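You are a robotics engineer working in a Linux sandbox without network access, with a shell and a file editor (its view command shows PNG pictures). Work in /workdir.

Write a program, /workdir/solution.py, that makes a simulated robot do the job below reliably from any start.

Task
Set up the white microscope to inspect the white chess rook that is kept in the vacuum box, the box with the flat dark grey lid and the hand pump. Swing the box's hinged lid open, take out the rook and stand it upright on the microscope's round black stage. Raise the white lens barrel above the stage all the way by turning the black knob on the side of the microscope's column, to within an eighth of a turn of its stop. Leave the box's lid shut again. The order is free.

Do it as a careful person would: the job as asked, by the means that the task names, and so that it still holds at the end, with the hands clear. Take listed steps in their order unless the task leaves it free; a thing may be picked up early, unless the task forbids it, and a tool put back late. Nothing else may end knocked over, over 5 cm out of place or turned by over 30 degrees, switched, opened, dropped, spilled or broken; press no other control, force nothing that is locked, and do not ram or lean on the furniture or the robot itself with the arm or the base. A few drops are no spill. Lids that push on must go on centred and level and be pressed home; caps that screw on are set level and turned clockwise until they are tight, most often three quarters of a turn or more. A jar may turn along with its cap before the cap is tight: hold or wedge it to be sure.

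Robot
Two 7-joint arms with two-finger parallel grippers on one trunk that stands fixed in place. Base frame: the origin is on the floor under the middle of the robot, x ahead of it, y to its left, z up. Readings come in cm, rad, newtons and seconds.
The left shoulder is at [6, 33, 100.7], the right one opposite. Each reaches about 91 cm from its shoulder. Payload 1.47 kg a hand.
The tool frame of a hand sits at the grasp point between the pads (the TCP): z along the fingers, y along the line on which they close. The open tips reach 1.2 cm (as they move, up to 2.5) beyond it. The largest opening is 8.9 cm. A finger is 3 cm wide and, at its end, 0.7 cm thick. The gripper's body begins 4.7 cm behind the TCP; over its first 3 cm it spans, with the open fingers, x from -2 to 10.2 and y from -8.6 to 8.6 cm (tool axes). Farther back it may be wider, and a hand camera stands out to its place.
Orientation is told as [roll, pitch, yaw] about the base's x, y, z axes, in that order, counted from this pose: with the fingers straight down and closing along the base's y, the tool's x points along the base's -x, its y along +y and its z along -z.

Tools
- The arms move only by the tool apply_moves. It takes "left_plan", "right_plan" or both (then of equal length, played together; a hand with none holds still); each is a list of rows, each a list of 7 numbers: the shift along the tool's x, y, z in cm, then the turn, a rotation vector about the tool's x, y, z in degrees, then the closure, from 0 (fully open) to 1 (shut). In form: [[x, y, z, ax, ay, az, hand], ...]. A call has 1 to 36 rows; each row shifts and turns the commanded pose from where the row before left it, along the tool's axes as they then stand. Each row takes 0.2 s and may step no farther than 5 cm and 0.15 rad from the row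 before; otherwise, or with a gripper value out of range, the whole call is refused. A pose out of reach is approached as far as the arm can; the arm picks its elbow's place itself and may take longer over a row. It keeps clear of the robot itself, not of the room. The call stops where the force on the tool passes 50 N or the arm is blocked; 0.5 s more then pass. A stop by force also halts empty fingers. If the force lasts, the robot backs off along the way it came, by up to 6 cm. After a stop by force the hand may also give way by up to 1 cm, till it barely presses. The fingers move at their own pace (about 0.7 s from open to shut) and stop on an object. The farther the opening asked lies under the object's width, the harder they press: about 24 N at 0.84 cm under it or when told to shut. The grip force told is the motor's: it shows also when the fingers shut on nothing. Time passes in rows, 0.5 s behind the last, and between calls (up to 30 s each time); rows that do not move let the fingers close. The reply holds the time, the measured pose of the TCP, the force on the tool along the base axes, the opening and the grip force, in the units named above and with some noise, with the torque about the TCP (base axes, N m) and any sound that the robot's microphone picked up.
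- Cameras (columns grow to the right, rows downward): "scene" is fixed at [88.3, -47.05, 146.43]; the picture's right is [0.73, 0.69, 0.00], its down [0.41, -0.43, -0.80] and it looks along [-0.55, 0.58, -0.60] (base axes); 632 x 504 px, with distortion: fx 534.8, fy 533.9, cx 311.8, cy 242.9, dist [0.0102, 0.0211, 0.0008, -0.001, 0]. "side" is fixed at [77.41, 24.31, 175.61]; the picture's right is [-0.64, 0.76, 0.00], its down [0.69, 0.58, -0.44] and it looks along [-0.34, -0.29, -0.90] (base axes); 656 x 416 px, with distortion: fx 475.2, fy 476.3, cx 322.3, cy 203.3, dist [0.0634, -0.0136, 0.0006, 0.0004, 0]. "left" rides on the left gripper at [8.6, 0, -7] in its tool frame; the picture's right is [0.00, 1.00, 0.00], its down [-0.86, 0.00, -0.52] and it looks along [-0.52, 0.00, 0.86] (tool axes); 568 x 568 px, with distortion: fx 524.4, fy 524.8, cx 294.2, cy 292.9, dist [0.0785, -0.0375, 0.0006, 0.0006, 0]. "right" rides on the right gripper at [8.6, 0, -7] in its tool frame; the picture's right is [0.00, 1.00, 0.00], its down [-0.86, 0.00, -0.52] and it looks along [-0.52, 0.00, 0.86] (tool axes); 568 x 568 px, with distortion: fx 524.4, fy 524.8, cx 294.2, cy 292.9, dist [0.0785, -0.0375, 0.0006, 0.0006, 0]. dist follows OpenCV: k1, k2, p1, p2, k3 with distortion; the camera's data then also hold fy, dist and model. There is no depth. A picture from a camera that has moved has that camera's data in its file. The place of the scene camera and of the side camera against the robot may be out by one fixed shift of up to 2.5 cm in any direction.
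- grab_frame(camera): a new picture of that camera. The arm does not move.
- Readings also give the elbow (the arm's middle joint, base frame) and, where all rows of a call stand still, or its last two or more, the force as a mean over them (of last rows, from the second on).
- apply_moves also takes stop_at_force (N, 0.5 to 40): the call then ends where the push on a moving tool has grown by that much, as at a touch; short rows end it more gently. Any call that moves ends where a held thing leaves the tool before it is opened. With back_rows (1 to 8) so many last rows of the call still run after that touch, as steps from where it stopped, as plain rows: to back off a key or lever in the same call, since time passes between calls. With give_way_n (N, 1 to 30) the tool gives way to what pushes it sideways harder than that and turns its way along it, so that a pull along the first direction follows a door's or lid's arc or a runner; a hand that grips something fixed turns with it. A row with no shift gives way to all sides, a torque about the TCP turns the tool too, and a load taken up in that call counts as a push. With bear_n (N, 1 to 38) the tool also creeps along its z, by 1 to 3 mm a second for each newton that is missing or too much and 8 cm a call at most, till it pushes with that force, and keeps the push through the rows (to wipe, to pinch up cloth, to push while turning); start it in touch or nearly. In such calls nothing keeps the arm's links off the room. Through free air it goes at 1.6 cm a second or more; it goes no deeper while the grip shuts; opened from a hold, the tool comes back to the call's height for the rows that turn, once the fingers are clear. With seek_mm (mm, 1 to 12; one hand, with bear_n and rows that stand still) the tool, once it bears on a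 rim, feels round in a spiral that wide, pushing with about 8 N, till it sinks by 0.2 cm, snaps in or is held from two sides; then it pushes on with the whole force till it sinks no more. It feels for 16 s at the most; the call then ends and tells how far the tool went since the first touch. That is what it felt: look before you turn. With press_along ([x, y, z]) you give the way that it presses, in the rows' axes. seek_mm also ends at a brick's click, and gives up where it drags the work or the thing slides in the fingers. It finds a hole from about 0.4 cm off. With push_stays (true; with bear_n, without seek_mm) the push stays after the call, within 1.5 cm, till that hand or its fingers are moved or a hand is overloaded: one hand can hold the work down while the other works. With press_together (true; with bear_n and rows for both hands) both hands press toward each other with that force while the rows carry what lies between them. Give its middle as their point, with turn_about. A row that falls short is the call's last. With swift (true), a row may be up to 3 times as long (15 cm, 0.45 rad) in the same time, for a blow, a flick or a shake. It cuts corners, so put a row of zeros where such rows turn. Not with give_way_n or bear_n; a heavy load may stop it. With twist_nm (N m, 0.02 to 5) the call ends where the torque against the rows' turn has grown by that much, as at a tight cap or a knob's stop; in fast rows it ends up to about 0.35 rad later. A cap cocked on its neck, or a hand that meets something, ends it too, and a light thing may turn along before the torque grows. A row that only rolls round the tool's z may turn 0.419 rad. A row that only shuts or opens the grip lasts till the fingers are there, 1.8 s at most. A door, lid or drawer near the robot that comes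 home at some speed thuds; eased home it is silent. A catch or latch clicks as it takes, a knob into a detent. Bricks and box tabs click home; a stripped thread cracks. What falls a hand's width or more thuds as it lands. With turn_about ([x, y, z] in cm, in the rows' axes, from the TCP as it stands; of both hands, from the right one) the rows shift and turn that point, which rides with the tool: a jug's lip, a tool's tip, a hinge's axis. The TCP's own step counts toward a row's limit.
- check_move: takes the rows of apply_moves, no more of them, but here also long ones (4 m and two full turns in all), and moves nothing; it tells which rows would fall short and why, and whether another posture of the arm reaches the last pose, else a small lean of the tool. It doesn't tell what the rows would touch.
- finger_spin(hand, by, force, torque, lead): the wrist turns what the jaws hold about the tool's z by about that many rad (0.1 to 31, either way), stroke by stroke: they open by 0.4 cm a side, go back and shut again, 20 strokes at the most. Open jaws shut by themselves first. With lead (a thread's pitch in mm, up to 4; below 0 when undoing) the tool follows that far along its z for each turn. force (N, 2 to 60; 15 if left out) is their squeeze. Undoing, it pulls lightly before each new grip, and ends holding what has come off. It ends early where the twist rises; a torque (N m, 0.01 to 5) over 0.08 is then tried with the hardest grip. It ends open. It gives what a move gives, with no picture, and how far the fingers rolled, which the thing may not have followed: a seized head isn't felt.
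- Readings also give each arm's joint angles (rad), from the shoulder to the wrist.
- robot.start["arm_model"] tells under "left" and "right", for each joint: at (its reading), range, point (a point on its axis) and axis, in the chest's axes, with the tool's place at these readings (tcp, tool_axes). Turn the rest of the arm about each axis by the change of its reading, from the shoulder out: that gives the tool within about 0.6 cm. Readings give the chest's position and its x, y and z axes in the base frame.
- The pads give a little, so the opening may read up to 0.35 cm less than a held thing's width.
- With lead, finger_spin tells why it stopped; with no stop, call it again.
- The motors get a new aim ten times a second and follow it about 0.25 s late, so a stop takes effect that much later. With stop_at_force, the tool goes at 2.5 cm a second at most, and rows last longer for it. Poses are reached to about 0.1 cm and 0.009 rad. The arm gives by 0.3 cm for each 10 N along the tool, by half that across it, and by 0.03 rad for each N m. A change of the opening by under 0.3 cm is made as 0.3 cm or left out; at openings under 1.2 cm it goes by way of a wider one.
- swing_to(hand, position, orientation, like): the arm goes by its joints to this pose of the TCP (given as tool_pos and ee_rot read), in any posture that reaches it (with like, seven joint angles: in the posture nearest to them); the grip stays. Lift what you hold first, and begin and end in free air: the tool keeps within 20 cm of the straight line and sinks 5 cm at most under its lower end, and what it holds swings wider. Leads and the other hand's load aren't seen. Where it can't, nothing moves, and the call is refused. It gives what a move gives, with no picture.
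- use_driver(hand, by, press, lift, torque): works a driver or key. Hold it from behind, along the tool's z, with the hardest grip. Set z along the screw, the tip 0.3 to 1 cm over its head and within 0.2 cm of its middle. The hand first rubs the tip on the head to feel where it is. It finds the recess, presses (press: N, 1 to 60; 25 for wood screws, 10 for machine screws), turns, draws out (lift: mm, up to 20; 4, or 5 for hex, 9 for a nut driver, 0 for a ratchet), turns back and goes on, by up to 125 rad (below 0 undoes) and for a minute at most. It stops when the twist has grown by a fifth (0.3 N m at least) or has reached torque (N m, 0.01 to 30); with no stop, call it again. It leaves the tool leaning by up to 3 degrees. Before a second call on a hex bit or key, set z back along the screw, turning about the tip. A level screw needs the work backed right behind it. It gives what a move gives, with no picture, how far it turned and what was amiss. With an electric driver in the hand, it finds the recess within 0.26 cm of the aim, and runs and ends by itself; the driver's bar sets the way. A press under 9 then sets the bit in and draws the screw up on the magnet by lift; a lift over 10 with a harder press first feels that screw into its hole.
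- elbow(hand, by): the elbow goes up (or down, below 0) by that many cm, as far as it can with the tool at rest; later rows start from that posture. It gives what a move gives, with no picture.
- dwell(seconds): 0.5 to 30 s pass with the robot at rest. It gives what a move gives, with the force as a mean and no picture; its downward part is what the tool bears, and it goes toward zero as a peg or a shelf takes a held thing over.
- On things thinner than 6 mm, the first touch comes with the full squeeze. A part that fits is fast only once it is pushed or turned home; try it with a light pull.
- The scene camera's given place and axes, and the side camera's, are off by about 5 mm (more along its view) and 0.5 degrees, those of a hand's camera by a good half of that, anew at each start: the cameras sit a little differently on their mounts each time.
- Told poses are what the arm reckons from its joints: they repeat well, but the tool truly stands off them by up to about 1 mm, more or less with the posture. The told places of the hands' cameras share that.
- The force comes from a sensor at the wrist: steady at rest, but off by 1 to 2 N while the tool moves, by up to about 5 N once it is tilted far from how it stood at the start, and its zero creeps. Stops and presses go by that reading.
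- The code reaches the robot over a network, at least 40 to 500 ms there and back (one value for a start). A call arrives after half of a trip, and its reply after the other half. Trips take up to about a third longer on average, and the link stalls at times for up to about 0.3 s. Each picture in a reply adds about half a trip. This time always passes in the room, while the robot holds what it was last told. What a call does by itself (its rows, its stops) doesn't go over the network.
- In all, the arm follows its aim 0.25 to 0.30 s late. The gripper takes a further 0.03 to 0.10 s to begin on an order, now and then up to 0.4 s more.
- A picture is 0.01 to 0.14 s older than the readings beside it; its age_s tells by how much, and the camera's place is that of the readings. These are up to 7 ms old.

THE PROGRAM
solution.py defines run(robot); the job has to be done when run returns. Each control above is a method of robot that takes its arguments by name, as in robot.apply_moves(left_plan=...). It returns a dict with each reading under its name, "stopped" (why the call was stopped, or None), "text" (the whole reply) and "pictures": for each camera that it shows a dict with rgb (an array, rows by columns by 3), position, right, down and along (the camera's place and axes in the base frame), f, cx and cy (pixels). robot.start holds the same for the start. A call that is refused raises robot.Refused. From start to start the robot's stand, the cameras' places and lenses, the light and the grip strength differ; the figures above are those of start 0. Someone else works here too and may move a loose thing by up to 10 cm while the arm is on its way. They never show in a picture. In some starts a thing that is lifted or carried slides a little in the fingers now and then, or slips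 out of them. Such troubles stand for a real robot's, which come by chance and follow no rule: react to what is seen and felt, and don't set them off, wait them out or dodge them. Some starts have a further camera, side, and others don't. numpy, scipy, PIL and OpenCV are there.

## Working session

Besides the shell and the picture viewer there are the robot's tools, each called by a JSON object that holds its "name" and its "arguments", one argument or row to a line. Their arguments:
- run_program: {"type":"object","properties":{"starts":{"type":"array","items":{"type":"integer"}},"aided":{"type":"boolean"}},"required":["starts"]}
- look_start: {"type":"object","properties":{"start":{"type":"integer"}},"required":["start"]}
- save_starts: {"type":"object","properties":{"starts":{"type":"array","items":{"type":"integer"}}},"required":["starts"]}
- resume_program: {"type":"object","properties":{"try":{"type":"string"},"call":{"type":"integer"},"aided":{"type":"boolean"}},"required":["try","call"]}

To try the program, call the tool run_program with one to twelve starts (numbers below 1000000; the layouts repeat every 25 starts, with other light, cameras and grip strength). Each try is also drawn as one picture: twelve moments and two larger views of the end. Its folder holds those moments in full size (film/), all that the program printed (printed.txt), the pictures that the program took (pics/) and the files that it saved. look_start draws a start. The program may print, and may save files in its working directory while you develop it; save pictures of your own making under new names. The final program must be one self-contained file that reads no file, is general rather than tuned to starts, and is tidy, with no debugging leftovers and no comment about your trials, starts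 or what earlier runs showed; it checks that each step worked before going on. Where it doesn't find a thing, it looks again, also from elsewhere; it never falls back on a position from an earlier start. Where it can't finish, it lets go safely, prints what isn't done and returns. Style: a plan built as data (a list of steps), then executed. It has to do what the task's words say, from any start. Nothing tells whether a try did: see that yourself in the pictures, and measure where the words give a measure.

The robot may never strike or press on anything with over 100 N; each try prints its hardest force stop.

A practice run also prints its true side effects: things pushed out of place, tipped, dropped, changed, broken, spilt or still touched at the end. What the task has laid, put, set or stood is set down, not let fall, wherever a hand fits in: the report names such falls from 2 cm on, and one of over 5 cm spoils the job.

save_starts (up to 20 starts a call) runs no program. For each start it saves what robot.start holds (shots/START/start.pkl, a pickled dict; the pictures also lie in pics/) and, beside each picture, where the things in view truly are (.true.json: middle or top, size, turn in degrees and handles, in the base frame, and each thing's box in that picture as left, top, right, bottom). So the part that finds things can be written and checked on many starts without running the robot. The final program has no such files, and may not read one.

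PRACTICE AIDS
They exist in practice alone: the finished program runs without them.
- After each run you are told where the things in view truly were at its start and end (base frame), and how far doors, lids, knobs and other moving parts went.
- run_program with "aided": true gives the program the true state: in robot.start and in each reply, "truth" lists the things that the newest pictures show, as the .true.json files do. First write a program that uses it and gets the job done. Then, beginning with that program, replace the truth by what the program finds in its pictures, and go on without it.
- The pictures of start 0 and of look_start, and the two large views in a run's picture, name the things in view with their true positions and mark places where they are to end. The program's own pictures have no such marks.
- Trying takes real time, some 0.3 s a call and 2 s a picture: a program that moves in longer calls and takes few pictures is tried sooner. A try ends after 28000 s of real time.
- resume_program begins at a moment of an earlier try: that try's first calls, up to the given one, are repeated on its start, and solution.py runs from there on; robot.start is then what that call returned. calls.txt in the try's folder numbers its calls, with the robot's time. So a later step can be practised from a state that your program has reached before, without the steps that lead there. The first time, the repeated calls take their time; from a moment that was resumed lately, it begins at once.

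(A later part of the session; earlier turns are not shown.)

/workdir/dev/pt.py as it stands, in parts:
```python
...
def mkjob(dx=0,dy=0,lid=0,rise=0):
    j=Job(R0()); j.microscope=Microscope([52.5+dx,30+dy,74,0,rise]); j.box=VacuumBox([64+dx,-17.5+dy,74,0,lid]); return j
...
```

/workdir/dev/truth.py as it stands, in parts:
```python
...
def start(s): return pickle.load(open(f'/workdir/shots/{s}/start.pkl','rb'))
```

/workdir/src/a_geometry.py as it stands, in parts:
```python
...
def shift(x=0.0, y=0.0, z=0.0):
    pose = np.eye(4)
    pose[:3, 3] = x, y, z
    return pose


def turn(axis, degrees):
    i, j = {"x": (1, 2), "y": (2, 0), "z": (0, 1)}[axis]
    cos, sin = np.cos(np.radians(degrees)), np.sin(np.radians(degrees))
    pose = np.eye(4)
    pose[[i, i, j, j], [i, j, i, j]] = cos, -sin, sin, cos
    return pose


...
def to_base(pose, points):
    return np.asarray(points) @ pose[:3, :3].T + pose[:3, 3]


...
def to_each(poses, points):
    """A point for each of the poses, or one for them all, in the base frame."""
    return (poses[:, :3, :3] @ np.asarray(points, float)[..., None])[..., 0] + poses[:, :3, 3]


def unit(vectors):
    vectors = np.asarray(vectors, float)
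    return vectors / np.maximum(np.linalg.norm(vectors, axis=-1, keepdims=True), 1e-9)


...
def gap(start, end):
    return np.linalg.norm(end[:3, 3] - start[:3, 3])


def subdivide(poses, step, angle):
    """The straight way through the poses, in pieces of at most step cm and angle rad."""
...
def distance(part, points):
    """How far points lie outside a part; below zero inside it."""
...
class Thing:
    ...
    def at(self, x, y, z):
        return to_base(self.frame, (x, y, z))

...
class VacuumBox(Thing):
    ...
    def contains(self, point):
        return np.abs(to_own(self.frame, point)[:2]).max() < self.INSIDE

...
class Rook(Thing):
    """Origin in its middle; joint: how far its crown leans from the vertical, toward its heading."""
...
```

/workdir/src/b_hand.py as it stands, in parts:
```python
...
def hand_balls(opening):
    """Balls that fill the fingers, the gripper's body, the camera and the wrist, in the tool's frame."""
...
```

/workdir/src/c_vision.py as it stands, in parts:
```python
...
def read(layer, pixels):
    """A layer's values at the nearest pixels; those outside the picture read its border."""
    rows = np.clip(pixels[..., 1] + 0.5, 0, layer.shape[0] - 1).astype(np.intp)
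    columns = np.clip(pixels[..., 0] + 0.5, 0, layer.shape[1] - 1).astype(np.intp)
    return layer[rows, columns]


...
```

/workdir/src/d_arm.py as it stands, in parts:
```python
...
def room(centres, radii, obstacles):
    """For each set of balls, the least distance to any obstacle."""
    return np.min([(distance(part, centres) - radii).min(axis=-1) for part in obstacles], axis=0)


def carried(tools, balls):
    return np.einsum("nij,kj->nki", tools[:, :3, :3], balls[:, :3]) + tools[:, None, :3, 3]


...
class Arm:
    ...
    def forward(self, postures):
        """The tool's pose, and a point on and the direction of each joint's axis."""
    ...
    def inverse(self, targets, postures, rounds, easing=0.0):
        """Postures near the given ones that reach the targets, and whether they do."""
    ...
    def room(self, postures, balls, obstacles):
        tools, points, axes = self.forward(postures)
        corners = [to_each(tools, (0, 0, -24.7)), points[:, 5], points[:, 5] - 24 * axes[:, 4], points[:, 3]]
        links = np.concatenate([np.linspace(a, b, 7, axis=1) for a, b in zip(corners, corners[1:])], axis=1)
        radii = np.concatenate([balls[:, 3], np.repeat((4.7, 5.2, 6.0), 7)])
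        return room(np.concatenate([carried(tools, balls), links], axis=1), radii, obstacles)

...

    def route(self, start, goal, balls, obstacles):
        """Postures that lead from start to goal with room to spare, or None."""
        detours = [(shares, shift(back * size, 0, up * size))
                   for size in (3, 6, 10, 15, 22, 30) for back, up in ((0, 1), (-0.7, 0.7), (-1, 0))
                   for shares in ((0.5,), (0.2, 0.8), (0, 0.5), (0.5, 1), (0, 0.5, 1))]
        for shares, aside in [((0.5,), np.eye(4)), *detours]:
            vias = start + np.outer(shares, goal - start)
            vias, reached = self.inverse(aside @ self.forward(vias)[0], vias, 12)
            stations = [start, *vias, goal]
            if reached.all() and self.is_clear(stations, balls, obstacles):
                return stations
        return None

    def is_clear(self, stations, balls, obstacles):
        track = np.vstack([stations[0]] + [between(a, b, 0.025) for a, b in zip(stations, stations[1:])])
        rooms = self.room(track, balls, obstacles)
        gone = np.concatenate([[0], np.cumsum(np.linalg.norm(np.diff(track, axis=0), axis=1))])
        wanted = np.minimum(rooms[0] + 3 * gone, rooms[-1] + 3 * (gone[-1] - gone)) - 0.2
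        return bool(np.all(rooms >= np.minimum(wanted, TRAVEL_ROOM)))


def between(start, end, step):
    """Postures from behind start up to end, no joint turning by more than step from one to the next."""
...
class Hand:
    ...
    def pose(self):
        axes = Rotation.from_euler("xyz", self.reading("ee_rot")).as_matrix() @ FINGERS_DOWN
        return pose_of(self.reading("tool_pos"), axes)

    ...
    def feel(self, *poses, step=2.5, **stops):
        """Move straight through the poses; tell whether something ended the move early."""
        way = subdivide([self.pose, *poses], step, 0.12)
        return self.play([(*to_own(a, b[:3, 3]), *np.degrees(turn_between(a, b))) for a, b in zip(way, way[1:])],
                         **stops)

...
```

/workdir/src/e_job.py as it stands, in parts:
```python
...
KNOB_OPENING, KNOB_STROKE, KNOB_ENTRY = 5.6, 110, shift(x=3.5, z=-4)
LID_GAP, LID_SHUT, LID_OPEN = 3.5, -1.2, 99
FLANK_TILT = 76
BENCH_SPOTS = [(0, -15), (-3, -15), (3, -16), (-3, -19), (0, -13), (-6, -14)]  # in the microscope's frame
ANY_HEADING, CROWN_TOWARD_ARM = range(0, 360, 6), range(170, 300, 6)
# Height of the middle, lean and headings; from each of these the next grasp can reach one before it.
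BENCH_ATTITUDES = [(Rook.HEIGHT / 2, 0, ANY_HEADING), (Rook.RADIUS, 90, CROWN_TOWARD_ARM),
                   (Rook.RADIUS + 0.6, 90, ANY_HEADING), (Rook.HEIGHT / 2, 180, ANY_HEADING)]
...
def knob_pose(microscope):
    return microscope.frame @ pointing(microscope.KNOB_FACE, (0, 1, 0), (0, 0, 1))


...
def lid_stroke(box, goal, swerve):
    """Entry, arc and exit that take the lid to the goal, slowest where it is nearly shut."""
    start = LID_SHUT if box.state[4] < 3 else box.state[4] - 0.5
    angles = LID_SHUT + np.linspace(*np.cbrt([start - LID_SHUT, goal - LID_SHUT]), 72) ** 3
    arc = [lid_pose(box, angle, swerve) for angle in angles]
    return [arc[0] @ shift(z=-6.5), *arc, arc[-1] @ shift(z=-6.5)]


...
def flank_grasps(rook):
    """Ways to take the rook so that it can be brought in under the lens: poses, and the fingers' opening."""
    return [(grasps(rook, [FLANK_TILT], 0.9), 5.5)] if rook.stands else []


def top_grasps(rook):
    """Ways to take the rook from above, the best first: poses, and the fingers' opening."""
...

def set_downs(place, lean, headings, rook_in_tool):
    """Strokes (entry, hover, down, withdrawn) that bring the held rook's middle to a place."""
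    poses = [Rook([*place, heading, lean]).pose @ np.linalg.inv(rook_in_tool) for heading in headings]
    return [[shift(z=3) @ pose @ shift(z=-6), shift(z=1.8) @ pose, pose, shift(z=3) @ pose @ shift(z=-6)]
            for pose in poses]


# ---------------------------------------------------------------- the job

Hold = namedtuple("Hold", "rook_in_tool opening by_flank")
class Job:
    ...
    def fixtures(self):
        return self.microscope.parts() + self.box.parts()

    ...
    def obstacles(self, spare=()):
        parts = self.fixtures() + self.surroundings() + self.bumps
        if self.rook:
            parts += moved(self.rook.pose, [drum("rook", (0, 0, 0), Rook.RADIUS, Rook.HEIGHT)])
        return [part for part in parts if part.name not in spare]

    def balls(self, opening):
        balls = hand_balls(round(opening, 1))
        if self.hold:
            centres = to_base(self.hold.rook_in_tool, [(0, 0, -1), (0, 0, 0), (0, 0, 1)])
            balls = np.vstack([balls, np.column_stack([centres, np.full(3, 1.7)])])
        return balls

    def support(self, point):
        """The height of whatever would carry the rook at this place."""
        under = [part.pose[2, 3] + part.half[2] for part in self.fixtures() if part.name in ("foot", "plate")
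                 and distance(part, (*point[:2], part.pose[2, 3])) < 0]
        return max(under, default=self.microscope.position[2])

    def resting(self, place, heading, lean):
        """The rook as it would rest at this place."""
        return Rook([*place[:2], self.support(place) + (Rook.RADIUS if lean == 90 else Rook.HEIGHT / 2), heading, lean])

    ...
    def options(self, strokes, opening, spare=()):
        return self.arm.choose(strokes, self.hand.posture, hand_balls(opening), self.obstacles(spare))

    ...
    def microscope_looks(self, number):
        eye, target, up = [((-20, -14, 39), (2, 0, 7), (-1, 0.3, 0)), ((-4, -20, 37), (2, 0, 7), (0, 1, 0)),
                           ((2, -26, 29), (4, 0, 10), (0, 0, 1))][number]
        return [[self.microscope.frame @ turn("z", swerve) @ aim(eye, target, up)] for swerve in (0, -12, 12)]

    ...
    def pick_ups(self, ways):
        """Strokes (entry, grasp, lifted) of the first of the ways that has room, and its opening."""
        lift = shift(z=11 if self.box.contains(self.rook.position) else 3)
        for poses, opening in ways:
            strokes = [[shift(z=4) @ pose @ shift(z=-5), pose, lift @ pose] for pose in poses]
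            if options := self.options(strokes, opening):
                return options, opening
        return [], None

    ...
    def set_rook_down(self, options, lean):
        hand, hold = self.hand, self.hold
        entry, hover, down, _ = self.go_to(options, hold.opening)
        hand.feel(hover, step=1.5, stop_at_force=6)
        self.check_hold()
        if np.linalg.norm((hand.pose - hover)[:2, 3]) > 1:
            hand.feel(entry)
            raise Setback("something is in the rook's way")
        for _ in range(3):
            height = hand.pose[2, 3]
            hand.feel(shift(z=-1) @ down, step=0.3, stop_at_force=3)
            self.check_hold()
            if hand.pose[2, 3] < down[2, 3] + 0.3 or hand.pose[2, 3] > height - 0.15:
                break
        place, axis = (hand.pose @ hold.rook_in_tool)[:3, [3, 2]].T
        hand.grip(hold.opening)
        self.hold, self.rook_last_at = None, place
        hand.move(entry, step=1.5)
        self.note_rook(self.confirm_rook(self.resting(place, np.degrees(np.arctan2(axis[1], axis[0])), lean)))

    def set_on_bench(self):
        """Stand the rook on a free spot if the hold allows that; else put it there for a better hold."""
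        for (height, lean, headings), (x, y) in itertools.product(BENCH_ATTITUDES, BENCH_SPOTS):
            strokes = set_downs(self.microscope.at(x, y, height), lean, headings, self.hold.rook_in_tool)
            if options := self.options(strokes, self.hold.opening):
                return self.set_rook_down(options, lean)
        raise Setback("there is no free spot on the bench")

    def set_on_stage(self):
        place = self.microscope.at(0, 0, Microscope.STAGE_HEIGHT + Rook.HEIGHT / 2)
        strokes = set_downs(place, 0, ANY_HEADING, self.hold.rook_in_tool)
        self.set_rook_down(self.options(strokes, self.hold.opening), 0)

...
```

View /workdir/view/a.png

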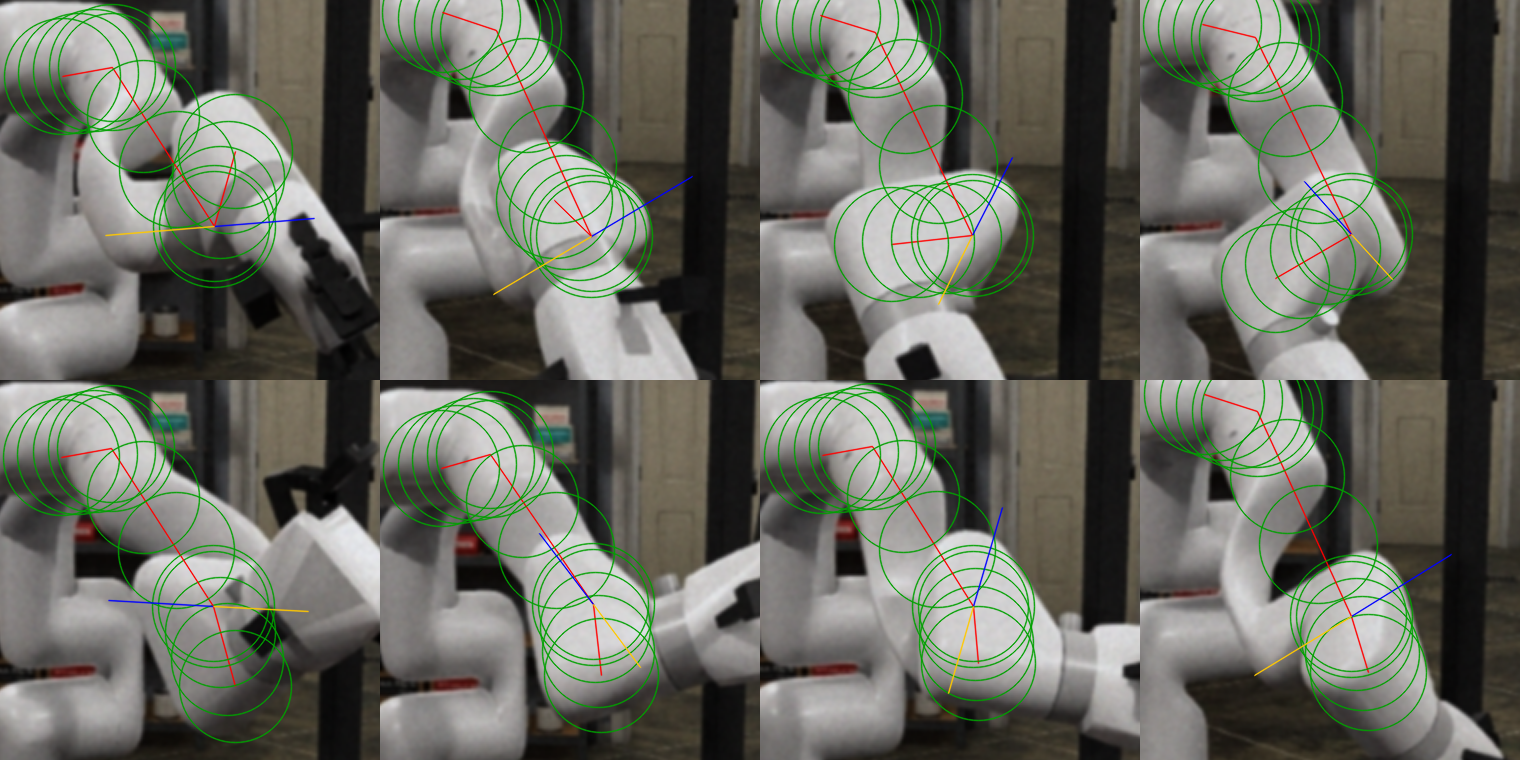

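```bash
cd /workdir; python - <<'E'
import re
p='src/d_arm.py'; s=open(p).read()
old=s[s.index("        corners = [to_each(tools, (0, 0, -24.7))"):s.index("        return room(np.concatenate([carried(tools, balls), links]")]
new='''        wrist, forearm, aside = points[:, 5], axes[:, 4], axes[:, 5]
        corners = [to_each(tools, (0, 0, -24.7)), wrist + 1.8 * aside, wrist - 5.7 * aside,
                   wrist - 5.7 * aside - 9 * forearm, wrist - 24 * forearm, points[:, 3]]
        links = np.concatenate([np.linspace(a, b, 5, axis=1) for a, b in zip(corners, corners[1:])], axis=1)
        radii = np.concatenate([balls[:, 3], np.repeat((4.9, 5.2, 5.0, 5.2, 6.0), 5)])
'''
s=s.replace(old,new); open(p,'w').write(s)
E
cat > /tmp/am.py <<'E'
exec(open('/workdir/dev/pt.py').read())
j=mkjob(-5,-10,99,3.6)
for q in ([0.18,1.09,0.32,1.31,0.68,1.67,-2.44],[0.15,1.11,0.31,1.18,0.69,1.81,-2.37]):
    print(j.arm.room(np.array([q]),hand_balls(5.5)[-1:],j.obstacles()))
for dx in (0,-5):
  for dy in (0,-5,-10):
    out=[]
    for lid in (0,99):
        j=mkjob(dx,dy,lid,0); knob=knob_pose(j.microscope); stroke=[knob@KNOB_ENTRY,knob,knob@turn('z',KNOB_STROKE)]
        o=j.options([stroke],KNOB_OPENING); out.append(('knob',lid,len(o), o and round(j.arm.room(j.arm.inverse(knob,o[0][1][None],8)[0],hand_balls(5.6)[-1:],j.obstacles())[0],1)))
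        out.append([len(j.options(j.microscope_looks(n),8.9)) for n in range(3)])
        out.append([len(j.options([lid_stroke(j.box,99 if lid==0 else LID_SHUT,s)],LID_GAP,("lid", "gasket", "tab", "wall"))) for s in (-15,0,15)])
    j=mkjob(dx,dy,99,3.6)
    for x,y in BENCH_SPOTS[:3]:
        j.rook=j.resting(j.microscope.at(x,y,0),0,0); j.rook_last_at=j.rook.position
        out.append(len(j.pick_ups(flank_grasps(j.rook))[0]))
    g=j.pick_ups(flank_grasps(j.rook))[0][0][0][1]; rit=np.linalg.inv(g)@j.rook.pose; j.rook=None
    out.append(len(j.options(set_downs(j.microscope.at(0,0,5.6),0,ANY_HEADING,rit),4.7)))
    print(dx,dy,out)
E
python /tmp/am.py
```

```text
[-2.]
[0.52]
0 0 [('knob', 0, 1, np.float64(1.3)), [3, 3, 3], [1, 1, 1], ('knob', 99, 1, np.float64(1.7)), [3, 3, 3], [1, 1, 0], 3, 4, 4, 9]
0 -5 [('knob', 0, 1, np.float64(1.3)), [3, 3, 3], [1, 1, 0], ('knob', 99, 1, np.float64(1.7)), [3, 3, 3], [1, 1, 0], 3, 4, 5, 10]
0 -10 [('knob', 0, 1, np.float64(1.3)), [3, 3, 3], [1, 1, 1], ('knob', 99, 1, np.float64(1.7)), [3, 3, 3], [1, 0, 0], 4, 5, 4, 12]
-5 0 [('knob', 0, 1, np.float64(1.3)), [3, 3, 3], [1, 1, 0], ('knob', 99, 1, np.float64(1.7)), [3, 3, 3], [1, 1, 0], 3, 4, 4, 8]
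-5 -5 [('knob', 0, 1, np.float64(1.3)), [3, 3, 3], [1, 1, 0], ('knob', 99, 1, np.float64(1.7)), [3, 3, 3], [1, 0, 0], 3, 4, 4, 9]
-5 -10 [('knob', 0, 1, np.float64(1.3)), [3, 3, 3], [1, 0, 0], ('knob', 99, 1, np.float64(1.7)), [3, 3, 3], [1, 0, 0], 4, 5, 5, 10]
```

```bash
cd /workdir; grep -n "" runs/021_start30/moves.txt | sed -n '130,215p' | cut -c1-200 | grep -v "^[0-9]*:swing" | tail -45; cat /tmp/cov5.py
```

```text
155:play3 {'stop_at_force': 8} t246 p[36.1   9.91 92.87] w4.64 F[-0.5 -1.   0. ] q[ 0.84  0.07  0.38  2.5  -2.13  0.97  2.63] armroom 3.5  
156:>> find the rook
161:play2  t253 p[ 30.    16.58 105.95] w8.84 F[-0.2 -0.4 -0.2] q[ 0.99 -0.17  0.2   2.26 -1.06  0.47  0.79] armroom 4.6  
162:   v21 rook [68.51 13.76 75.55 53.74 90.  ] score 0.72 0.63 true [ 68.5  13.7  75.6 -32.   90. ]
167:   v22 rook [68.34 13.89 75.55 57.73 90.  ] score 0.96 0.88 true [ 68.5  13.7  75.6 -32.   90. ]
168:cpu 6.4
169:>> take the rook from above
170:play2  t271 p[65.19  4.45 96.02] w6.95 F[ 0.1 -0.1 -0.2] q[ 0.54  0.46  0.04  1.67 -0.18  0.48  1.3 ] armroom 4.6  
173:   v23 rook [68.45 13.81 75.55 57.25 90.  ] score 0.91 0.86 true [ 68.5  13.7  75.6 -32.   90. ]
174:play1  t275 p[67.84 11.32 85.99] w6.95 F[-0.1  0.3 -0.1] q[0.55 0.99 0.   0.95 0.33 0.95 1.72] armroom 3.2  
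175:play9 {'stop_at_force': 8} t279 p[68.32 13.03 77.23] w6.95 F[-0.2  0.7 -0.2] q[0.57 1.19 0.01 0.84 0.34 0.85 1.71] armroom 4.1  
176:play2  t281 p[68.34 13.06 77.36] w5.68 F[-0.4  0.5  2.1] q[0.57 1.19 0.02 0.84 0.34 0.85 1.71] armroom 4.1  
177:play2  t282 p[68.31 13.12 79.93] w0.00 F[-0.3  0.4 -0.1] q[0.57 1.15 0.01 0.83 0.33 0.9  1.73] armroom 2.3 stopped in row 2 (right hand): the held thing left the tool; the commanded pose is now th
178:cpu 4.5
179:play3  t284 p[68.33 13.11 79.93] w0.00 F[-0.3  0.5 -0.3] q[0.57 1.15 0.01 0.83 0.33 0.9  1.73] armroom 2.4   inhand [0.23 0.11 2.78] tilt 90.0
180:play2  t285 p[68.32 13.12 79.9 ] w7.00 F[-0.1  0.6 -0.1] q[0.57 1.15 0.01 0.83 0.33 0.9  1.73] armroom 3.9  
181:play3 {'stop_at_force': 8} t288 p[67.74 10.88 85.46] w7.00 F[-0.2  0.5 -0.5] q[0.55 0.97 0.   1.   0.34 0.92 1.71] armroom 3.4  
182:>> find the rook
185:play2  t292 p[ 66.46   0.71 105.36] w8.89 F[ 0.4  0.3 -0.1] q[ 0.56  0.57 -0.02  1.1  -0.1   1.19  1.62] armroom 8.3  
186:   v24 rook [67.69 14.68 75.55 78.68 90.  ] score 0.95 0.91 true [ 67.8  14.6  75.6 -12.   90. ]
189:   v25 rook [67.7  14.69 75.55 78.21 90.  ] score 0.89 0.85 true [ 67.8  14.6  75.6 -12.   90. ]
190:cpu 5.5
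191:>> take the rook from above
192:play2  t303 p[64.37  5.33 95.96] w5.48 F[0.  0.1 0. ] q[ 0.58  0.45  0.01  1.68 -0.16  0.48  1.3 ] armroom 3.8  
195:   v26 rook [67.78 14.56 75.55 78.56 90.  ] score 0.77 0.87 true [ 67.8  14.6  75.6 -12.   90. ]
196:play1  t307 p[67.26 12.27 85.27] w5.48 F[-0.4  0.7  0.1] q[ 0.58  0.93 -0.04  1.12  0.59  0.8   1.97] armroom 3.5  
197:play9 {'stop_at_force': 8} t311 p[67.88 14.62 76.9 ] w5.48 F[-0.4  0.9  0.5] q[ 0.6   1.16 -0.03  0.94  0.59  0.74  1.98] armroom 2.9  
198:play2  t312 p[67.88 14.59 76.86] w3.04 F[-0.5  0.7  0.2] q[ 0.6   1.16 -0.03  0.95  0.59  0.74  1.98] armroom 2.8  
199:play3  t314 p[67.82 14.67 79.95] w3.04 F[-0.5  0.8  0. ] q[ 0.6   1.1  -0.04  0.96  0.58  0.77  2.  ] armroom 2.8   inhand [ 0.03 -0.11 -0.06] tilt 90.0
200:cpu 0.8
201:>> set the rook on the bench
202:cpu 4.4
203:play3  t320 p[67.82 14.68 79.95] w2.99 F[-0.5  0.7  0. ] q[ 0.6   1.1  -0.04  0.96  0.58  0.77  2.  ] armroom 2.8   inhand [ 0.04 -0.11 -0.06] tilt 90.0
204:>> set the rook on the bench
205:cpu 4.4
206:play3  t325 p[67.82 14.68 79.95] w2.99 F[-0.4  0.7 -0.1] q[ 0.6   1.1  -0.04  0.96  0.58  0.77  2.  ] armroom 2.8   inhand [ 0.05 -0.01 -0.07] tilt 90.0
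207:>> set the rook on the bench
208:cpu 4.4
209:play3  t331 p[67.82 14.68 79.95] w2.99 F[-0.4  0.6 -0.1] q[ 0.6   1.1  -0.04  0.96  0.58  0.77  2.  ] armroom 2.8   inhand [ 0.05 -0.01 -0.07] tilt 90.0
210:>> set the rook on the bench
211:cpu 4.3
212:play3  t337 p[67.82 14.68 79.95] w2.99 F[-0.5  0.7 -0.1] q[ 0.6   1.1  -0.04  0.96  0.58  0.77  2.  ] armroom 2.8   inhand [ 0.05 -0.01 -0.07] tilt 90.0
213:>> set the rook on the bench
214:cpu 4.4
215:play3  t342 p[67.82 14.68 79.95] w2.99 F[-0.5  0.6 -0.2] q[ 0.6   1.1  -0.04  0.96  0.58  0.77  2.  ] armroom 2.8   inhand [ 0.05 -0.01 -0.07] tilt 90.0
exec(open('dev/pt.py').read())
import sys
j=mkjob(0,-5,99,3.6); rng=np.random.default_rng(int(sys.argv[1]))
def first(k):
    j.rook=k; j.rook_last_at=k.position
    if k.stands and j.pick_ups(flank_grasps(k))[0]: return 'flank'
    for n,w in enumerate(top_grasps(k)):
        if j.pick_ups([w])[0]: return n
for _ in range(22):
    while 1:
        x,y=(rng.uniform(-8,8,2) if sys.argv[1]=='0' else (rng.uniform(-10,30),rng.uniform(-34,-10))); lean=90 if rng.random()<.8 else 0; h=rng.uniform(0,360)*(lean>0)
        k=j.resting(j.microscope.at(x,y,0),h,lean); pts=to_base(k.pose,[(0,0,z) for z in (-1.2,0,1.2)])
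        if min(distance(p,pts).min() for p in j.fixtures() if p.name!='stage')>1.5 and not j.box.contains(k.position): break
    t=time.time(); print(round(x,1),round(y,1),round(h),lean,first(k),'%.0fs'%(time.time()-t),end=' | ',flush=True)
```

```bash
cd /workdir; python - <<'E'
p='src/d_arm.py'; s=open(p).read()
old=s[s.index("    def route(self, start, goal"):s.index("    def is_clear(")]
new='''    def route(self, start, goal, balls, obstacles):
        """Postures that lead from start to goal with room to spare, if need be by way of a raised one; or None."""
        if stations := self.detour(start, goal, balls, obstacles):
            return stations
        raised = np.array([0.6, 0, 0, 1.7, 0, 1.5, (start[6] + goal[6]) / 2])
        out, back = self.detour(start, raised, balls, obstacles), self.detour(raised, goal, balls, obstacles)
        return out and back and out + back[1:]

    def detour(self, start, goal, balls, obstacles):
        """The direct way between two postures, bent aside as little as will make it clear; or None."""
        bends = [(shares, shift(*size * unit(way))) for size in (3, 6, 10, 15, 22, 30)
                 for way in ((0, 0, 1), (-1, 0, 1), (-1, 0, 0), (0, -1, 1))
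                 for shares in ((0.5,), (0.2, 0.8), (0, 0.5), (0.5, 1), (0, 0.5, 1))]
        for shares, aside in [((0.5,), np.eye(4)), *bends]:
            vias = start + np.outer(shares, goal - start)
            vias, reached = self.inverse(aside @ self.forward(vias)[0], vias, 12)
            stations = [start, *vias, goal]
            if reached.all() and self.is_clear(stations, balls, obstacles):
                return stations
        return None

'''
s=s.replace(old,new); open(p,'w').write(s)

p='src/e_job.py'; s=open(p).read()
def rep(a,b):
    global s
    assert s.count(a)==1,(s.count(a),a); s=s.replace(a,b)
rep('''FLANK_TILT = 76
''','''FLANK_TILT = 76
HEADROOM = 3.3  # how high the rook can be carried under the raised lens
''')
old=s[s.index("def set_downs("):s.index("# ---------------------------------------------------------------- the job")]
rep(old,'''def set_downs(place, lean, headings, rook_in_tool, height):
    """Strokes (entry, hover, down, entry) that bring the held rook level over a place at a height, then down."""
    strokes = []
    for heading in headings:
        down = Rook([*place, heading, lean]).pose @ np.linalg.inv(rook_in_tool)
        entry = shift(*(-6 * down[:2, 2]), height) @ down
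        strokes.append([entry, shift(z=height) @ down, down, entry])
    return strokes


''')
rep('''        balls = hand_balls(round(opening, 1))
        if self.hold:
            centres = to_base(self.hold.rook_in_tool, [(0, 0, -1), (0, 0, 0), (0, 0, 1)])
            balls = np.vstack([balls, np.column_stack([centres, np.full(3, 1.7)])])
''','''        """Balls that fill the hand and the rook in it, also if that has slid down a little."""
        balls = hand_balls(round(opening, 1))
        if self.hold:
            centres = to_base(self.hold.rook_in_tool, [(0, 0, -1), (0, 0, 0), (0, 0, 1)])
            centres = np.vstack([centres, centres - 1.5 * self.hand.pose[2, :3]])
            balls = np.vstack([balls, np.column_stack([centres, np.full(6, 1.7)])])
''')
rep('''        lift = shift(z=11 if self.box.contains(self.rook.position) else 3)
''','''        lift = shift(z=12.2 if self.box.contains(self.rook.position) else HEADROOM)
''')
rep('''        if np.linalg.norm((hand.pose - hover)[:2, 3]) > 1:
            hand.feel(entry)
''','''        if gap(hand.pose, hover) > 1:
            hand.feel(entry)
            self.hold = hold._replace(by_flank=False)
''')
rep('''set_downs(self.microscope.at(x, y, height), lean, headings, self.hold.rook_in_tool)''','''set_downs(self.microscope.at(x, y, height), lean, headings, self.hold.rook_in_tool, 7)''')
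rep('''set_downs(place, 0, ANY_HEADING, self.hold.rook_in_tool)''','''set_downs(place, 0, ANY_HEADING, self.hold.rook_in_tool, HEADROOM)''')
open(p,'w').write(s)
E
cat > /tmp/cov6.py <<'E'
exec(open('dev/pt.py').read())
import sys
rng=np.random.default_rng(int(sys.argv[2])); mode=sys.argv[1]
class H:
    opening=8.9; posture=np.array([0.8,0.1,0,2,0.3,1,-1.5]); pose=np.eye(4)
def travel(j,options,opening):
    for n,(stroke,posture) in enumerate(options[:4]):
        b=j.balls(min(opening,j.hand.opening))
        d=j.arm.detour(j.hand.posture,posture,b,j.obstacles())
        st=d or j.arm.route(j.hand.posture,posture,b,j.obstacles())
        if st:
            j.hand.posture=posture; j.hand.pose=stroke[0]; j.hand.opening=opening; return stroke,'%d%s%d'%(n,'d' if d else 'HUB',len(st))
    return None,'NOWAY(%d)'%len(options)
def along(j,poses):
    q=j.hand.posture[None]
    for p in subdivide([j.hand.pose,*poses],3,.2)[1:]: q=j.arm.inverse(p,q,4)[0]
    j.hand.posture=q[0]; j.hand.pose=poses[-1]
def sim(j,k):
    out=[]; j.hold=None; j.hand=H()
    for it in range(4):
        j.rook=k; j.rook_last_at=k.position
        flank=bool(k.stands and j.pick_ups(flank_grasps(k))[0])
        options,opening=j.pick_ups(flank_grasps(k) if flank else top_grasps(k))
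        if not options: return out+['NOGRASP']
        stroke,t=travel(j,options,opening); out.append(('F' if flank else 'T')+t)
        if stroke is None: return out
        along(j,stroke[1:]); rit=np.linalg.inv(stroke[1])@k.pose; w=3.1 if opening<6 else 5.3
        j.hold=Hold(rit,min(opening,w+1.6),flank); j.rook=None; j.hand.opening=w
        if flank:
            options=j.options(set_downs(j.microscope.at(0,0,5.6),0,ANY_HEADING,rit,HEADROOM),j.hold.opening)
            return out+['stage'+travel(j,options,j.hold.opening)[1]]
        for (height, lean, headings), (x, y) in itertools.product(BENCH_ATTITUDES, BENCH_SPOTS):
            options=j.options(set_downs(j.microscope.at(x,y,height),lean,headings,rit,7),j.hold.opening)
            if options: break
        else: return out+['NOSPOT']
        stroke,t=travel(j,options,j.hold.opening); out.append('set%d/%s'%(lean,t))
        if stroke is None: return out
        T=stroke[2]@rit; a=T[:3,2]; k=j.resting(T[:3,3],np.degrees(np.arctan2(a[1],a[0])),lean); j.hold=None
    return out+['LOOP']
for _ in range(int(sys.argv[3])):
    dx,dy=rng.choice([0,-5]),rng.choice([0,-5,-10]); j=mkjob(dx,dy,99,3.6)
    while 1:
        lean=90 if rng.random()<.7 else 0; h=rng.uniform(0,360)*(lean>0)
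        if mode=='box': x,y=rng.uniform(-9.6,9.6,2); k=j.resting(j.box.at(x,y,0),h,lean)
        else:
            x,y=rng.uniform(-8,8,2) if mode=='foot' else (rng.uniform(-10,30),rng.uniform(-34,10)); k=j.resting(j.microscope.at(x,y,0),h,lean)
        pts=to_base(k.pose,[(0,0,z) for z in (-1.2,0,1.2)])
        if min(distance(p,pts).min() for p in j.fixtures() if p.name!='stage')>1.39 and j.box.contains(k.position)==(mode=='box') and (mode!='bench' or j.support(k.position)<74.5): break
    t=time.time(); print(dx,dy,'|',round(x,1),round(y,1),round(h),lean,' '.join(sim(j,k)),'%.0fs'%(time.time()-t),flush=True)
E
(timeout 550 python /tmp/cov6.py bench 1 24 > /tmp/o1 2>&1 & timeout 550 python /tmp/cov6.py foot 2 24 > /tmp/o2 2>&1; wait); cat /tmp/o1; echo; cat /tmp/o2
```

```text
0 -5 | 27.9 -20.3 0 0 F0d3 stage0HUB7 7s
-5 -5 | 12.0 -32.8 0 0 T0d3 set0/0d3 F0d4 stage0d4 4s
-5 -10 | 21.5 -20.7 119 90 T0d4 set0/0d4 F0d3 stage0d3 4s
0 -5 | -1.9 -22.5 145 90 T0d3 set0/0d4 F0d3 stage0d3 2s
0 -10 | 29.2 8.3 175 90 NOGRASP 15s
0 -10 | 15.7 3.5 22 90 NOGRASP 5s
0 -5 | 22.8 -3.9 0 0 T0d4 set0/0d4 F0d4 stage0d3 20s
-5 -10 | -2.3 -30.4 289 90 T0d3 set90/0d3 T0d4 set0/0d4 F0d3 stage0d4 5s
0 -10 | 8.9 -21.9 0 0 F0d3 stage0d4 1s
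-5 0 | 23.4 -21.6 259 90 T0d3 set90/0d3 T0d3 set0/0d4 F0d3 stage0d5 11s
0 0 | 28.5 -27.4 290 90 T0d3 set90/0d3 T0d3 set0/0d4 F0d3 stage0d4 15s
0 -5 | 13.6 -32.9 0 0 T0d3 set0/0d3 F0d3 stage0d4 3s
0 -10 | 25.4 -4.9 0 0 F0d4 stage0d4 4s
0 0 | 23.3 -31.2 0 0 T0d3 set0/0d4 F0d3 stage0d3 4s
-5 -10 | -9.8 -22.5 143 90 T0d3 set0/0d4 F0d3 stage0d3 2s
-5 -5 | 24.7 -6.2 155 90 T0d4 set90/0d3 T0d3 set0/0d4 F0d3 stage0d4 16s
0 -10 | -7.1 -22.7 92 90 T0d3 set0/0d4 F0d3 stage0d3 2s
-5 -10 | 5.0 -15.5 46 90 T1d4 set90/0d4 T0d3 set0/0d4 F0d3 stage0d3 11s
0 -5 | 23.6 -2.0 211 90 NOGRASP 12s
-5 -5 | -5.6 -25.1 132 90 T0d3 set0/0d4 F0d3 stage0d3 3s
0 0 | 20.4 -7.7 0 0 T0d4 set0/0d3 F0d4 stage0d3 15s
0 -10 | -6.9 -12.5 180 90 T0d3 set90/0d4 T0d4 set0/0d4 F0d3 stage0d3 5s
-5 0 | 21.4 -21.0 182 90 T0d3 set0/0d4 F0d3 stage0d4 2s
-5 -10 | 28.6 -16.3 54 90 T0d3 set90/0d4 T0d3 set0/0d4 F0d3 stage0d3 5s

-5 0 | -6.5 1.6 293 90 T0d4 set90/0d4 T0d3 set0/0d4 F0d3 stage0d5 17s
-5 -10 | -3.6 2.5 20 90 T0d4 set90/0HUB6 T0d3 set0/0d4 F0d3 stage0d3 13s
0 -5 | 2.7 -1.2 156 90 T0d3 set90/0d3 T0d3 set0/0d4 F0d3 stage0d4 8s
0 -5 | -1.7 -5.0 0 0 F0d3 stage0d3 1s
0 -5 | 4.4 -2.9 321 90 T0d3 set90/0d3 T0d3 set0/0d4 F0d3 stage0d4 9s
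-5 -10 | 2.9 5.6 318 90 T0d3 set90/0d4 T0d4 set0/0d4 F0d3 stage0d4 8s
-5 -5 | 1.5 5.8 186 90 T0d4 set0/NOWAY(34) 35s
0 -5 | 5.3 -0.0 0 0 T0d4 set0/0d3 F0d3 stage0d4 5s
0 -10 | -0.7 6.4 253 90 T0d4 set90/0d4 T0d3 set0/0d4 F0d3 stage0d3 7s
0 -10 | 1.5 4.3 351 90 T0d4 set90/NOWAY(8) 42s
-5 -5 | -5.1 1.7 62 90 T0d4 set90/0HUB6 T0d4 set0/0d4 F0d3 stage0d4 16s
0 0 | -6.4 -0.8 300 90 T0d4 set90/0d4 T0d4 set0/0d4 F0d3 stage0d4 9s
-5 -5 | 7.0 4.0 181 90 NOGRASP 5s
0 -5 | 7.4 -4.4 182 90 T0d4 set90/0d4 T0d3 set0/0d4 F0d3 stage0d3 9s
0 -10 | -3.3 6.8 15 90 T0d4 set90/0HUB6 T0d3 set0/0d4 F0d3 stage0d3 13s
0 -10 | -7.8 5.2 107 90 T0d3 set0/0d5 F0d3 stage0d3 2s
-5 0 | -0.9 -2.9 353 90 T0d3 set90/0d4 T0d3 set0/0d4 F0d3 stage0d3 10s
0 0 | 0.4 -7.9 132 90 T0d3 set90/0d3 T0d3 set0/0d4 F0d3 stage0d3 5s
-5 0 | -3.2 1.8 159 90 T0d4 set0/0d4 F0d3 stage0d4 5s
0 0 | -7.0 -4.7 0 0 F0d3 stage0d3 1s
-5 -5 | -5.0 -0.7 0 0 F0d3 stage0d3 1s
0 -10 | 4.7 -7.2 0 0 F0d3 stage0d3 1s
-5 -10 | -3.9 1.9 31 90 T0d4 set90/0HUB6 T0d3 set0/0d4 F0d3 stage0d3 13s
0 -5 | 5.2 0.7 290 90 T0d4 set90/0d4 T0d3 set0/0d4 F0d3 stage0d4 9s
```

```bash
cd /workdir; python - <<'E'
p='src/d_arm.py'; s=open(p).read()
old=s[s.index("        bends = [(shares"):s.index("        for shares, aside in [((0.5,), np.eye(4)), *bends]:")]
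new='''        withdrawal = -self.forward(start[None])[0][0, :3, 2]
        bends = [(shares, shift(*size * unit(way))) for size in (3, 6, 10, 15, 22, 30)
                 for way in ((0, 0, 1), (-1, 0, 1), (-1, 0, 0), (0, -1, 1), withdrawal)
                 for shares in ((0.5,), (0.2, 0.8), (0, 0.5), (0.5, 1), (0, 0.5, 1))]
'''
s=s.replace(old,new); open(p,'w').write(s)
E
(timeout 570 python /tmp/cov6.py foot 2 12 > /tmp/o2 2>&1 & timeout 570 python /tmp/cov6.py foot 3 24 > /tmp/o1 2>&1; wait); cat /tmp/o2; echo; cat /tmp/o1
```

```text
-5 0 | -6.5 1.6 293 90 T0d4 set90/0d4 T0d3 set0/0d4 F0d3 stage0d5 18s
-5 -10 | -3.6 2.5 20 90 T0d4 set90/0HUB6 T0d3 set0/0d4 F0d3 stage0d3 15s
0 -5 | 2.7 -1.2 156 90 T0d3 set90/0d3 T0d3 set0/0d4 F0d3 stage0d4 8s
0 -5 | -1.7 -5.0 0 0 F0d3 stage0d3 1s
0 -5 | 4.4 -2.9 321 90 T0d3 set90/0d3 T0d3 set0/0d4 F0d3 stage0d4 9s
-5 -10 | 2.9 5.6 318 90 T0d3 set90/0d4 T0d4 set0/0d4 F0d3 stage0d4 9s
-5 -5 | 1.5 5.8 186 90 T0d4 set0/NOWAY(34) 47s
0 -5 | 5.3 -0.0 0 0 T0d4 set0/0d3 F0d3 stage0d4 6s
0 -10 | -0.7 6.4 253 90 T0d4 set90/0d4 T0d3 set0/0d4 F0d3 stage0d3 8s
0 -10 | 1.5 4.3 351 90 T0d4 set90/NOWAY(8) 58s
-5 -5 | -5.1 1.7 62 90 T0d4 set90/0HUB6 T0d4 set0/0d4 F0d3 stage0d4 20s
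0 0 | -6.4 -0.8 300 90 T0d4 set90/0d4 T0d4 set0/0d4 F0d3 stage0d4 10s

-5 0 | 1.3 -6.5 288 90 T0d3 set0/0d4 F0d4 stage0d3 3s
0 -5 | 3.8 -6.2 58 90 T0d3 set90/0d4 T0d4 set0/0d4 F0d3 stage0d3 6s
0 -5 | 1.4 3.8 155 90 T0d4 set90/NOWAY(7) 57s
-5 -10 | 3.1 -3.3 233 90 T0d4 set0/0d4 F0d3 stage0d3 6s
-5 0 | -3.0 6.3 0 0 T0d4 set0/0d4 F0d4 stage0d4 5s
-5 -5 | -7.5 3.3 278 90 T0d3 set90/0d4 T0d3 set0/0d4 F0d3 stage0d4 7s
-5 -5 | 6.9 -4.7 238 90 T0d3 set0/0d4 F0d4 stage0d3 7s
-5 -5 | 3.6 -4.5 267 90 T0d3 set0/0d4 F0d3 stage0d4 4s
0 -10 | 5.1 -1.1 246 90 T0d4 set0/0d4 F0d3 stage0d3 9s
-5 -10 | 5.6 -1.7 0 0 F0d4 stage0d3 3s
-5 -5 | -3.3 5.9 251 90 T0d3 set90/0d4 T0d3 set0/0d4 F0d3 stage0d4 9s
0 0 | 1.8 -4.9 144 90 T0d3 set90/0d3 T0d3 set0/0d4 F0d3 stage0d3 6s
-5 0 | 1.1 6.7 0 0 TNOWAY(1) 25s
0 0 | 7.4 2.0 0 0 NOGRASP 5s
-5 -5 | 4.6 -7.1 0 0 F0d3 stage0d4 1s
-5 -5 | -4.6 5.7 70 90 T0d3 set90/0HUB6 T0d4 set0/0d4 F0d3 stage0d4 22s
0 0 | 5.6 7.4 177 90 NOGRASP 6s
-5 -10 | 3.3 -7.2 196 90 T0d3 set0/0d4 F0d3 stage0d3 3s
0 -10 | 2.7 2.7 212 90 T0d4 set90/NOWAY(8) 59s
0 -5 | -0.1 -6.0 71 90 T0d3 set90/0d4 T0d4 set0/0d4 F0d3 stage0d3 5s
-5 -5 | -1.7 -7.7 279 90 T0d3 set0/0d4 F0d3 stage0d4 3s
-5 -5 | -1.8 -1.9 267 90 T0d4 set0/0d4 F0d3 stage0d4 5s
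0 -10 | -2.4 -0.3 126 90 T0d3 set90/0d5 T0d3 set0/0d4 F0d3 stage0d4 11s
0 0 | 1.0 3.9 332 90 T0d4 set90/NOWAY(1) 14s
```

```bash
cd /workdir; cat > /tmp/cov7.py <<'E'
import sys; sys.argv=['','x','0','0']
exec(open('/tmp/cov6.py').read())
for dx,dy,x,y,h in [(0,-10,2.7,2.7,212),(0,0,1,3.9,332),(-5,-5,1.5,5.8,186)]:
    j=mkjob(dx,dy,99,3.6); k=j.resting(j.microscope.at(x,y,0),h,90); j.hand=H(); j.rook=k; j.rook_last_at=k.position
    options,opening=j.pick_ups(top_grasps(k)); stroke,posture=options[0]
    st=j.arm.route(j.hand.posture,posture,j.balls(opening),j.obstacles()); print(len(options),opening,np.array(st)); print(j.arm.forward(np.array(st))[0][:,:3,3]-j.microscope.position)
    print('z',stroke[1][:3,2],'x',stroke[1][:3,0])
    j.hand.posture=posture; j.hand.pose=stroke[0]; qe=posture.copy(); along(j,stroke[1:]); j.hold=Hold(np.linalg.inv(stroke[1])@k.pose,4.7,False); j.rook=None
    for q in (qe,j.hand.posture): print(q,sorted((round(float(j.arm.room(q[None],j.balls(3.1),[p])[0]),1),p.name) for p in j.obstacles())[:3])
    print('retrace',j.arm.is_clear([j.hand.posture,*st[::-1]],j.balls(3.1),j.obstacles()))
E
python /tmp/cov7.py
```

```text
2 7.0 [[ 0.8   0.1   0.    2.    0.3   1.   -1.5 ]
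 [ 0.95  0.17  0.02  2.   -0.03  1.01 -0.67]
 [ 1.23  0.75 -0.01  1.5  -0.99  1.25  1.52]
 [ 1.25  1.   -0.04  1.22 -1.33  1.25  2.16]]
[[-14.75 -13.23  21.04]
 [-18.32 -12.25  17.06]
 [ -9.72  -2.41  11.07]
 [ -3.62   4.16  10.91]]
z [ 0.92 -0.21 -0.34] x [ 0.33 -0.08  0.94]
[ 1.25  1.   -0.04  1.22 -1.33  1.25  2.16] [(0.9, 'lens'), (2.1, 'left arm'), (3.0, 'barrel')]
[ 1.18  1.09 -0.07  1.15 -1.35  1.18  2.16] [(0.4, 'barrel'), (1.2, 'lens'), (1.6, 'foot')]
retrace False
2 7.0 [[ 0.8   0.1   0.    2.    0.3   1.   -1.5 ]
 [ 0.91  0.2   0.01  1.95 -0.12  0.95 -0.71]
 [ 1.14  0.71 -0.01  1.55 -1.33  0.88  1.51]
 [ 1.18  0.91 -0.02  1.36 -1.74  0.81  2.22]]
[[-14.75 -23.23  21.04]
 [-13.11 -22.33  17.66]
 [ -5.14  -6.17  13.46]
 [ -4.97   2.08  11.57]]
z [ 0.9   0.27 -0.34] x [0.33 0.1  0.94]
[ 1.18  0.91 -0.02  1.36 -1.74  0.81  2.22] [(0.4, 'lens'), (2.3, 'barrel'), (2.7, 'left arm')]
[ 1.12  1.08 -0.02  1.13 -1.73  0.75  2.15] [(0.3, 'barrel'), (0.5, 'lens'), (1.6, 'foot')]
retrace False
3 7.0 [[ 0.8   0.1   0.    2.    0.3   1.   -1.5 ]
 [ 0.95  0.18  0.03  1.92  0.08  0.99 -1.41]
 [ 1.21  0.78  0.01  1.22 -0.56  1.15 -1.39]
 [ 1.22  1.08  0.01  0.8  -0.75  1.21 -1.5 ]]
[[ -9.75 -18.23  21.04]
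 [-13.17 -13.51  19.77]
 [ -8.89   1.8   14.71]
 [ -3.41   6.58  13.39]]
z [ 0.63 -0.1  -0.77] x [-0.76  0.12 -0.64]
[ 1.22  1.08  0.01  0.8  -0.75  1.21 -1.5 ] [(2.1, 'barrel'), (2.6, 'lens'), (2.7, 'left arm')]
[ 1.17  1.19 -0.    0.73 -0.75  1.15 -1.51] [(0.7, 'lens'), (1.5, 'barrel'), (1.6, 'foot')]
retrace False
```

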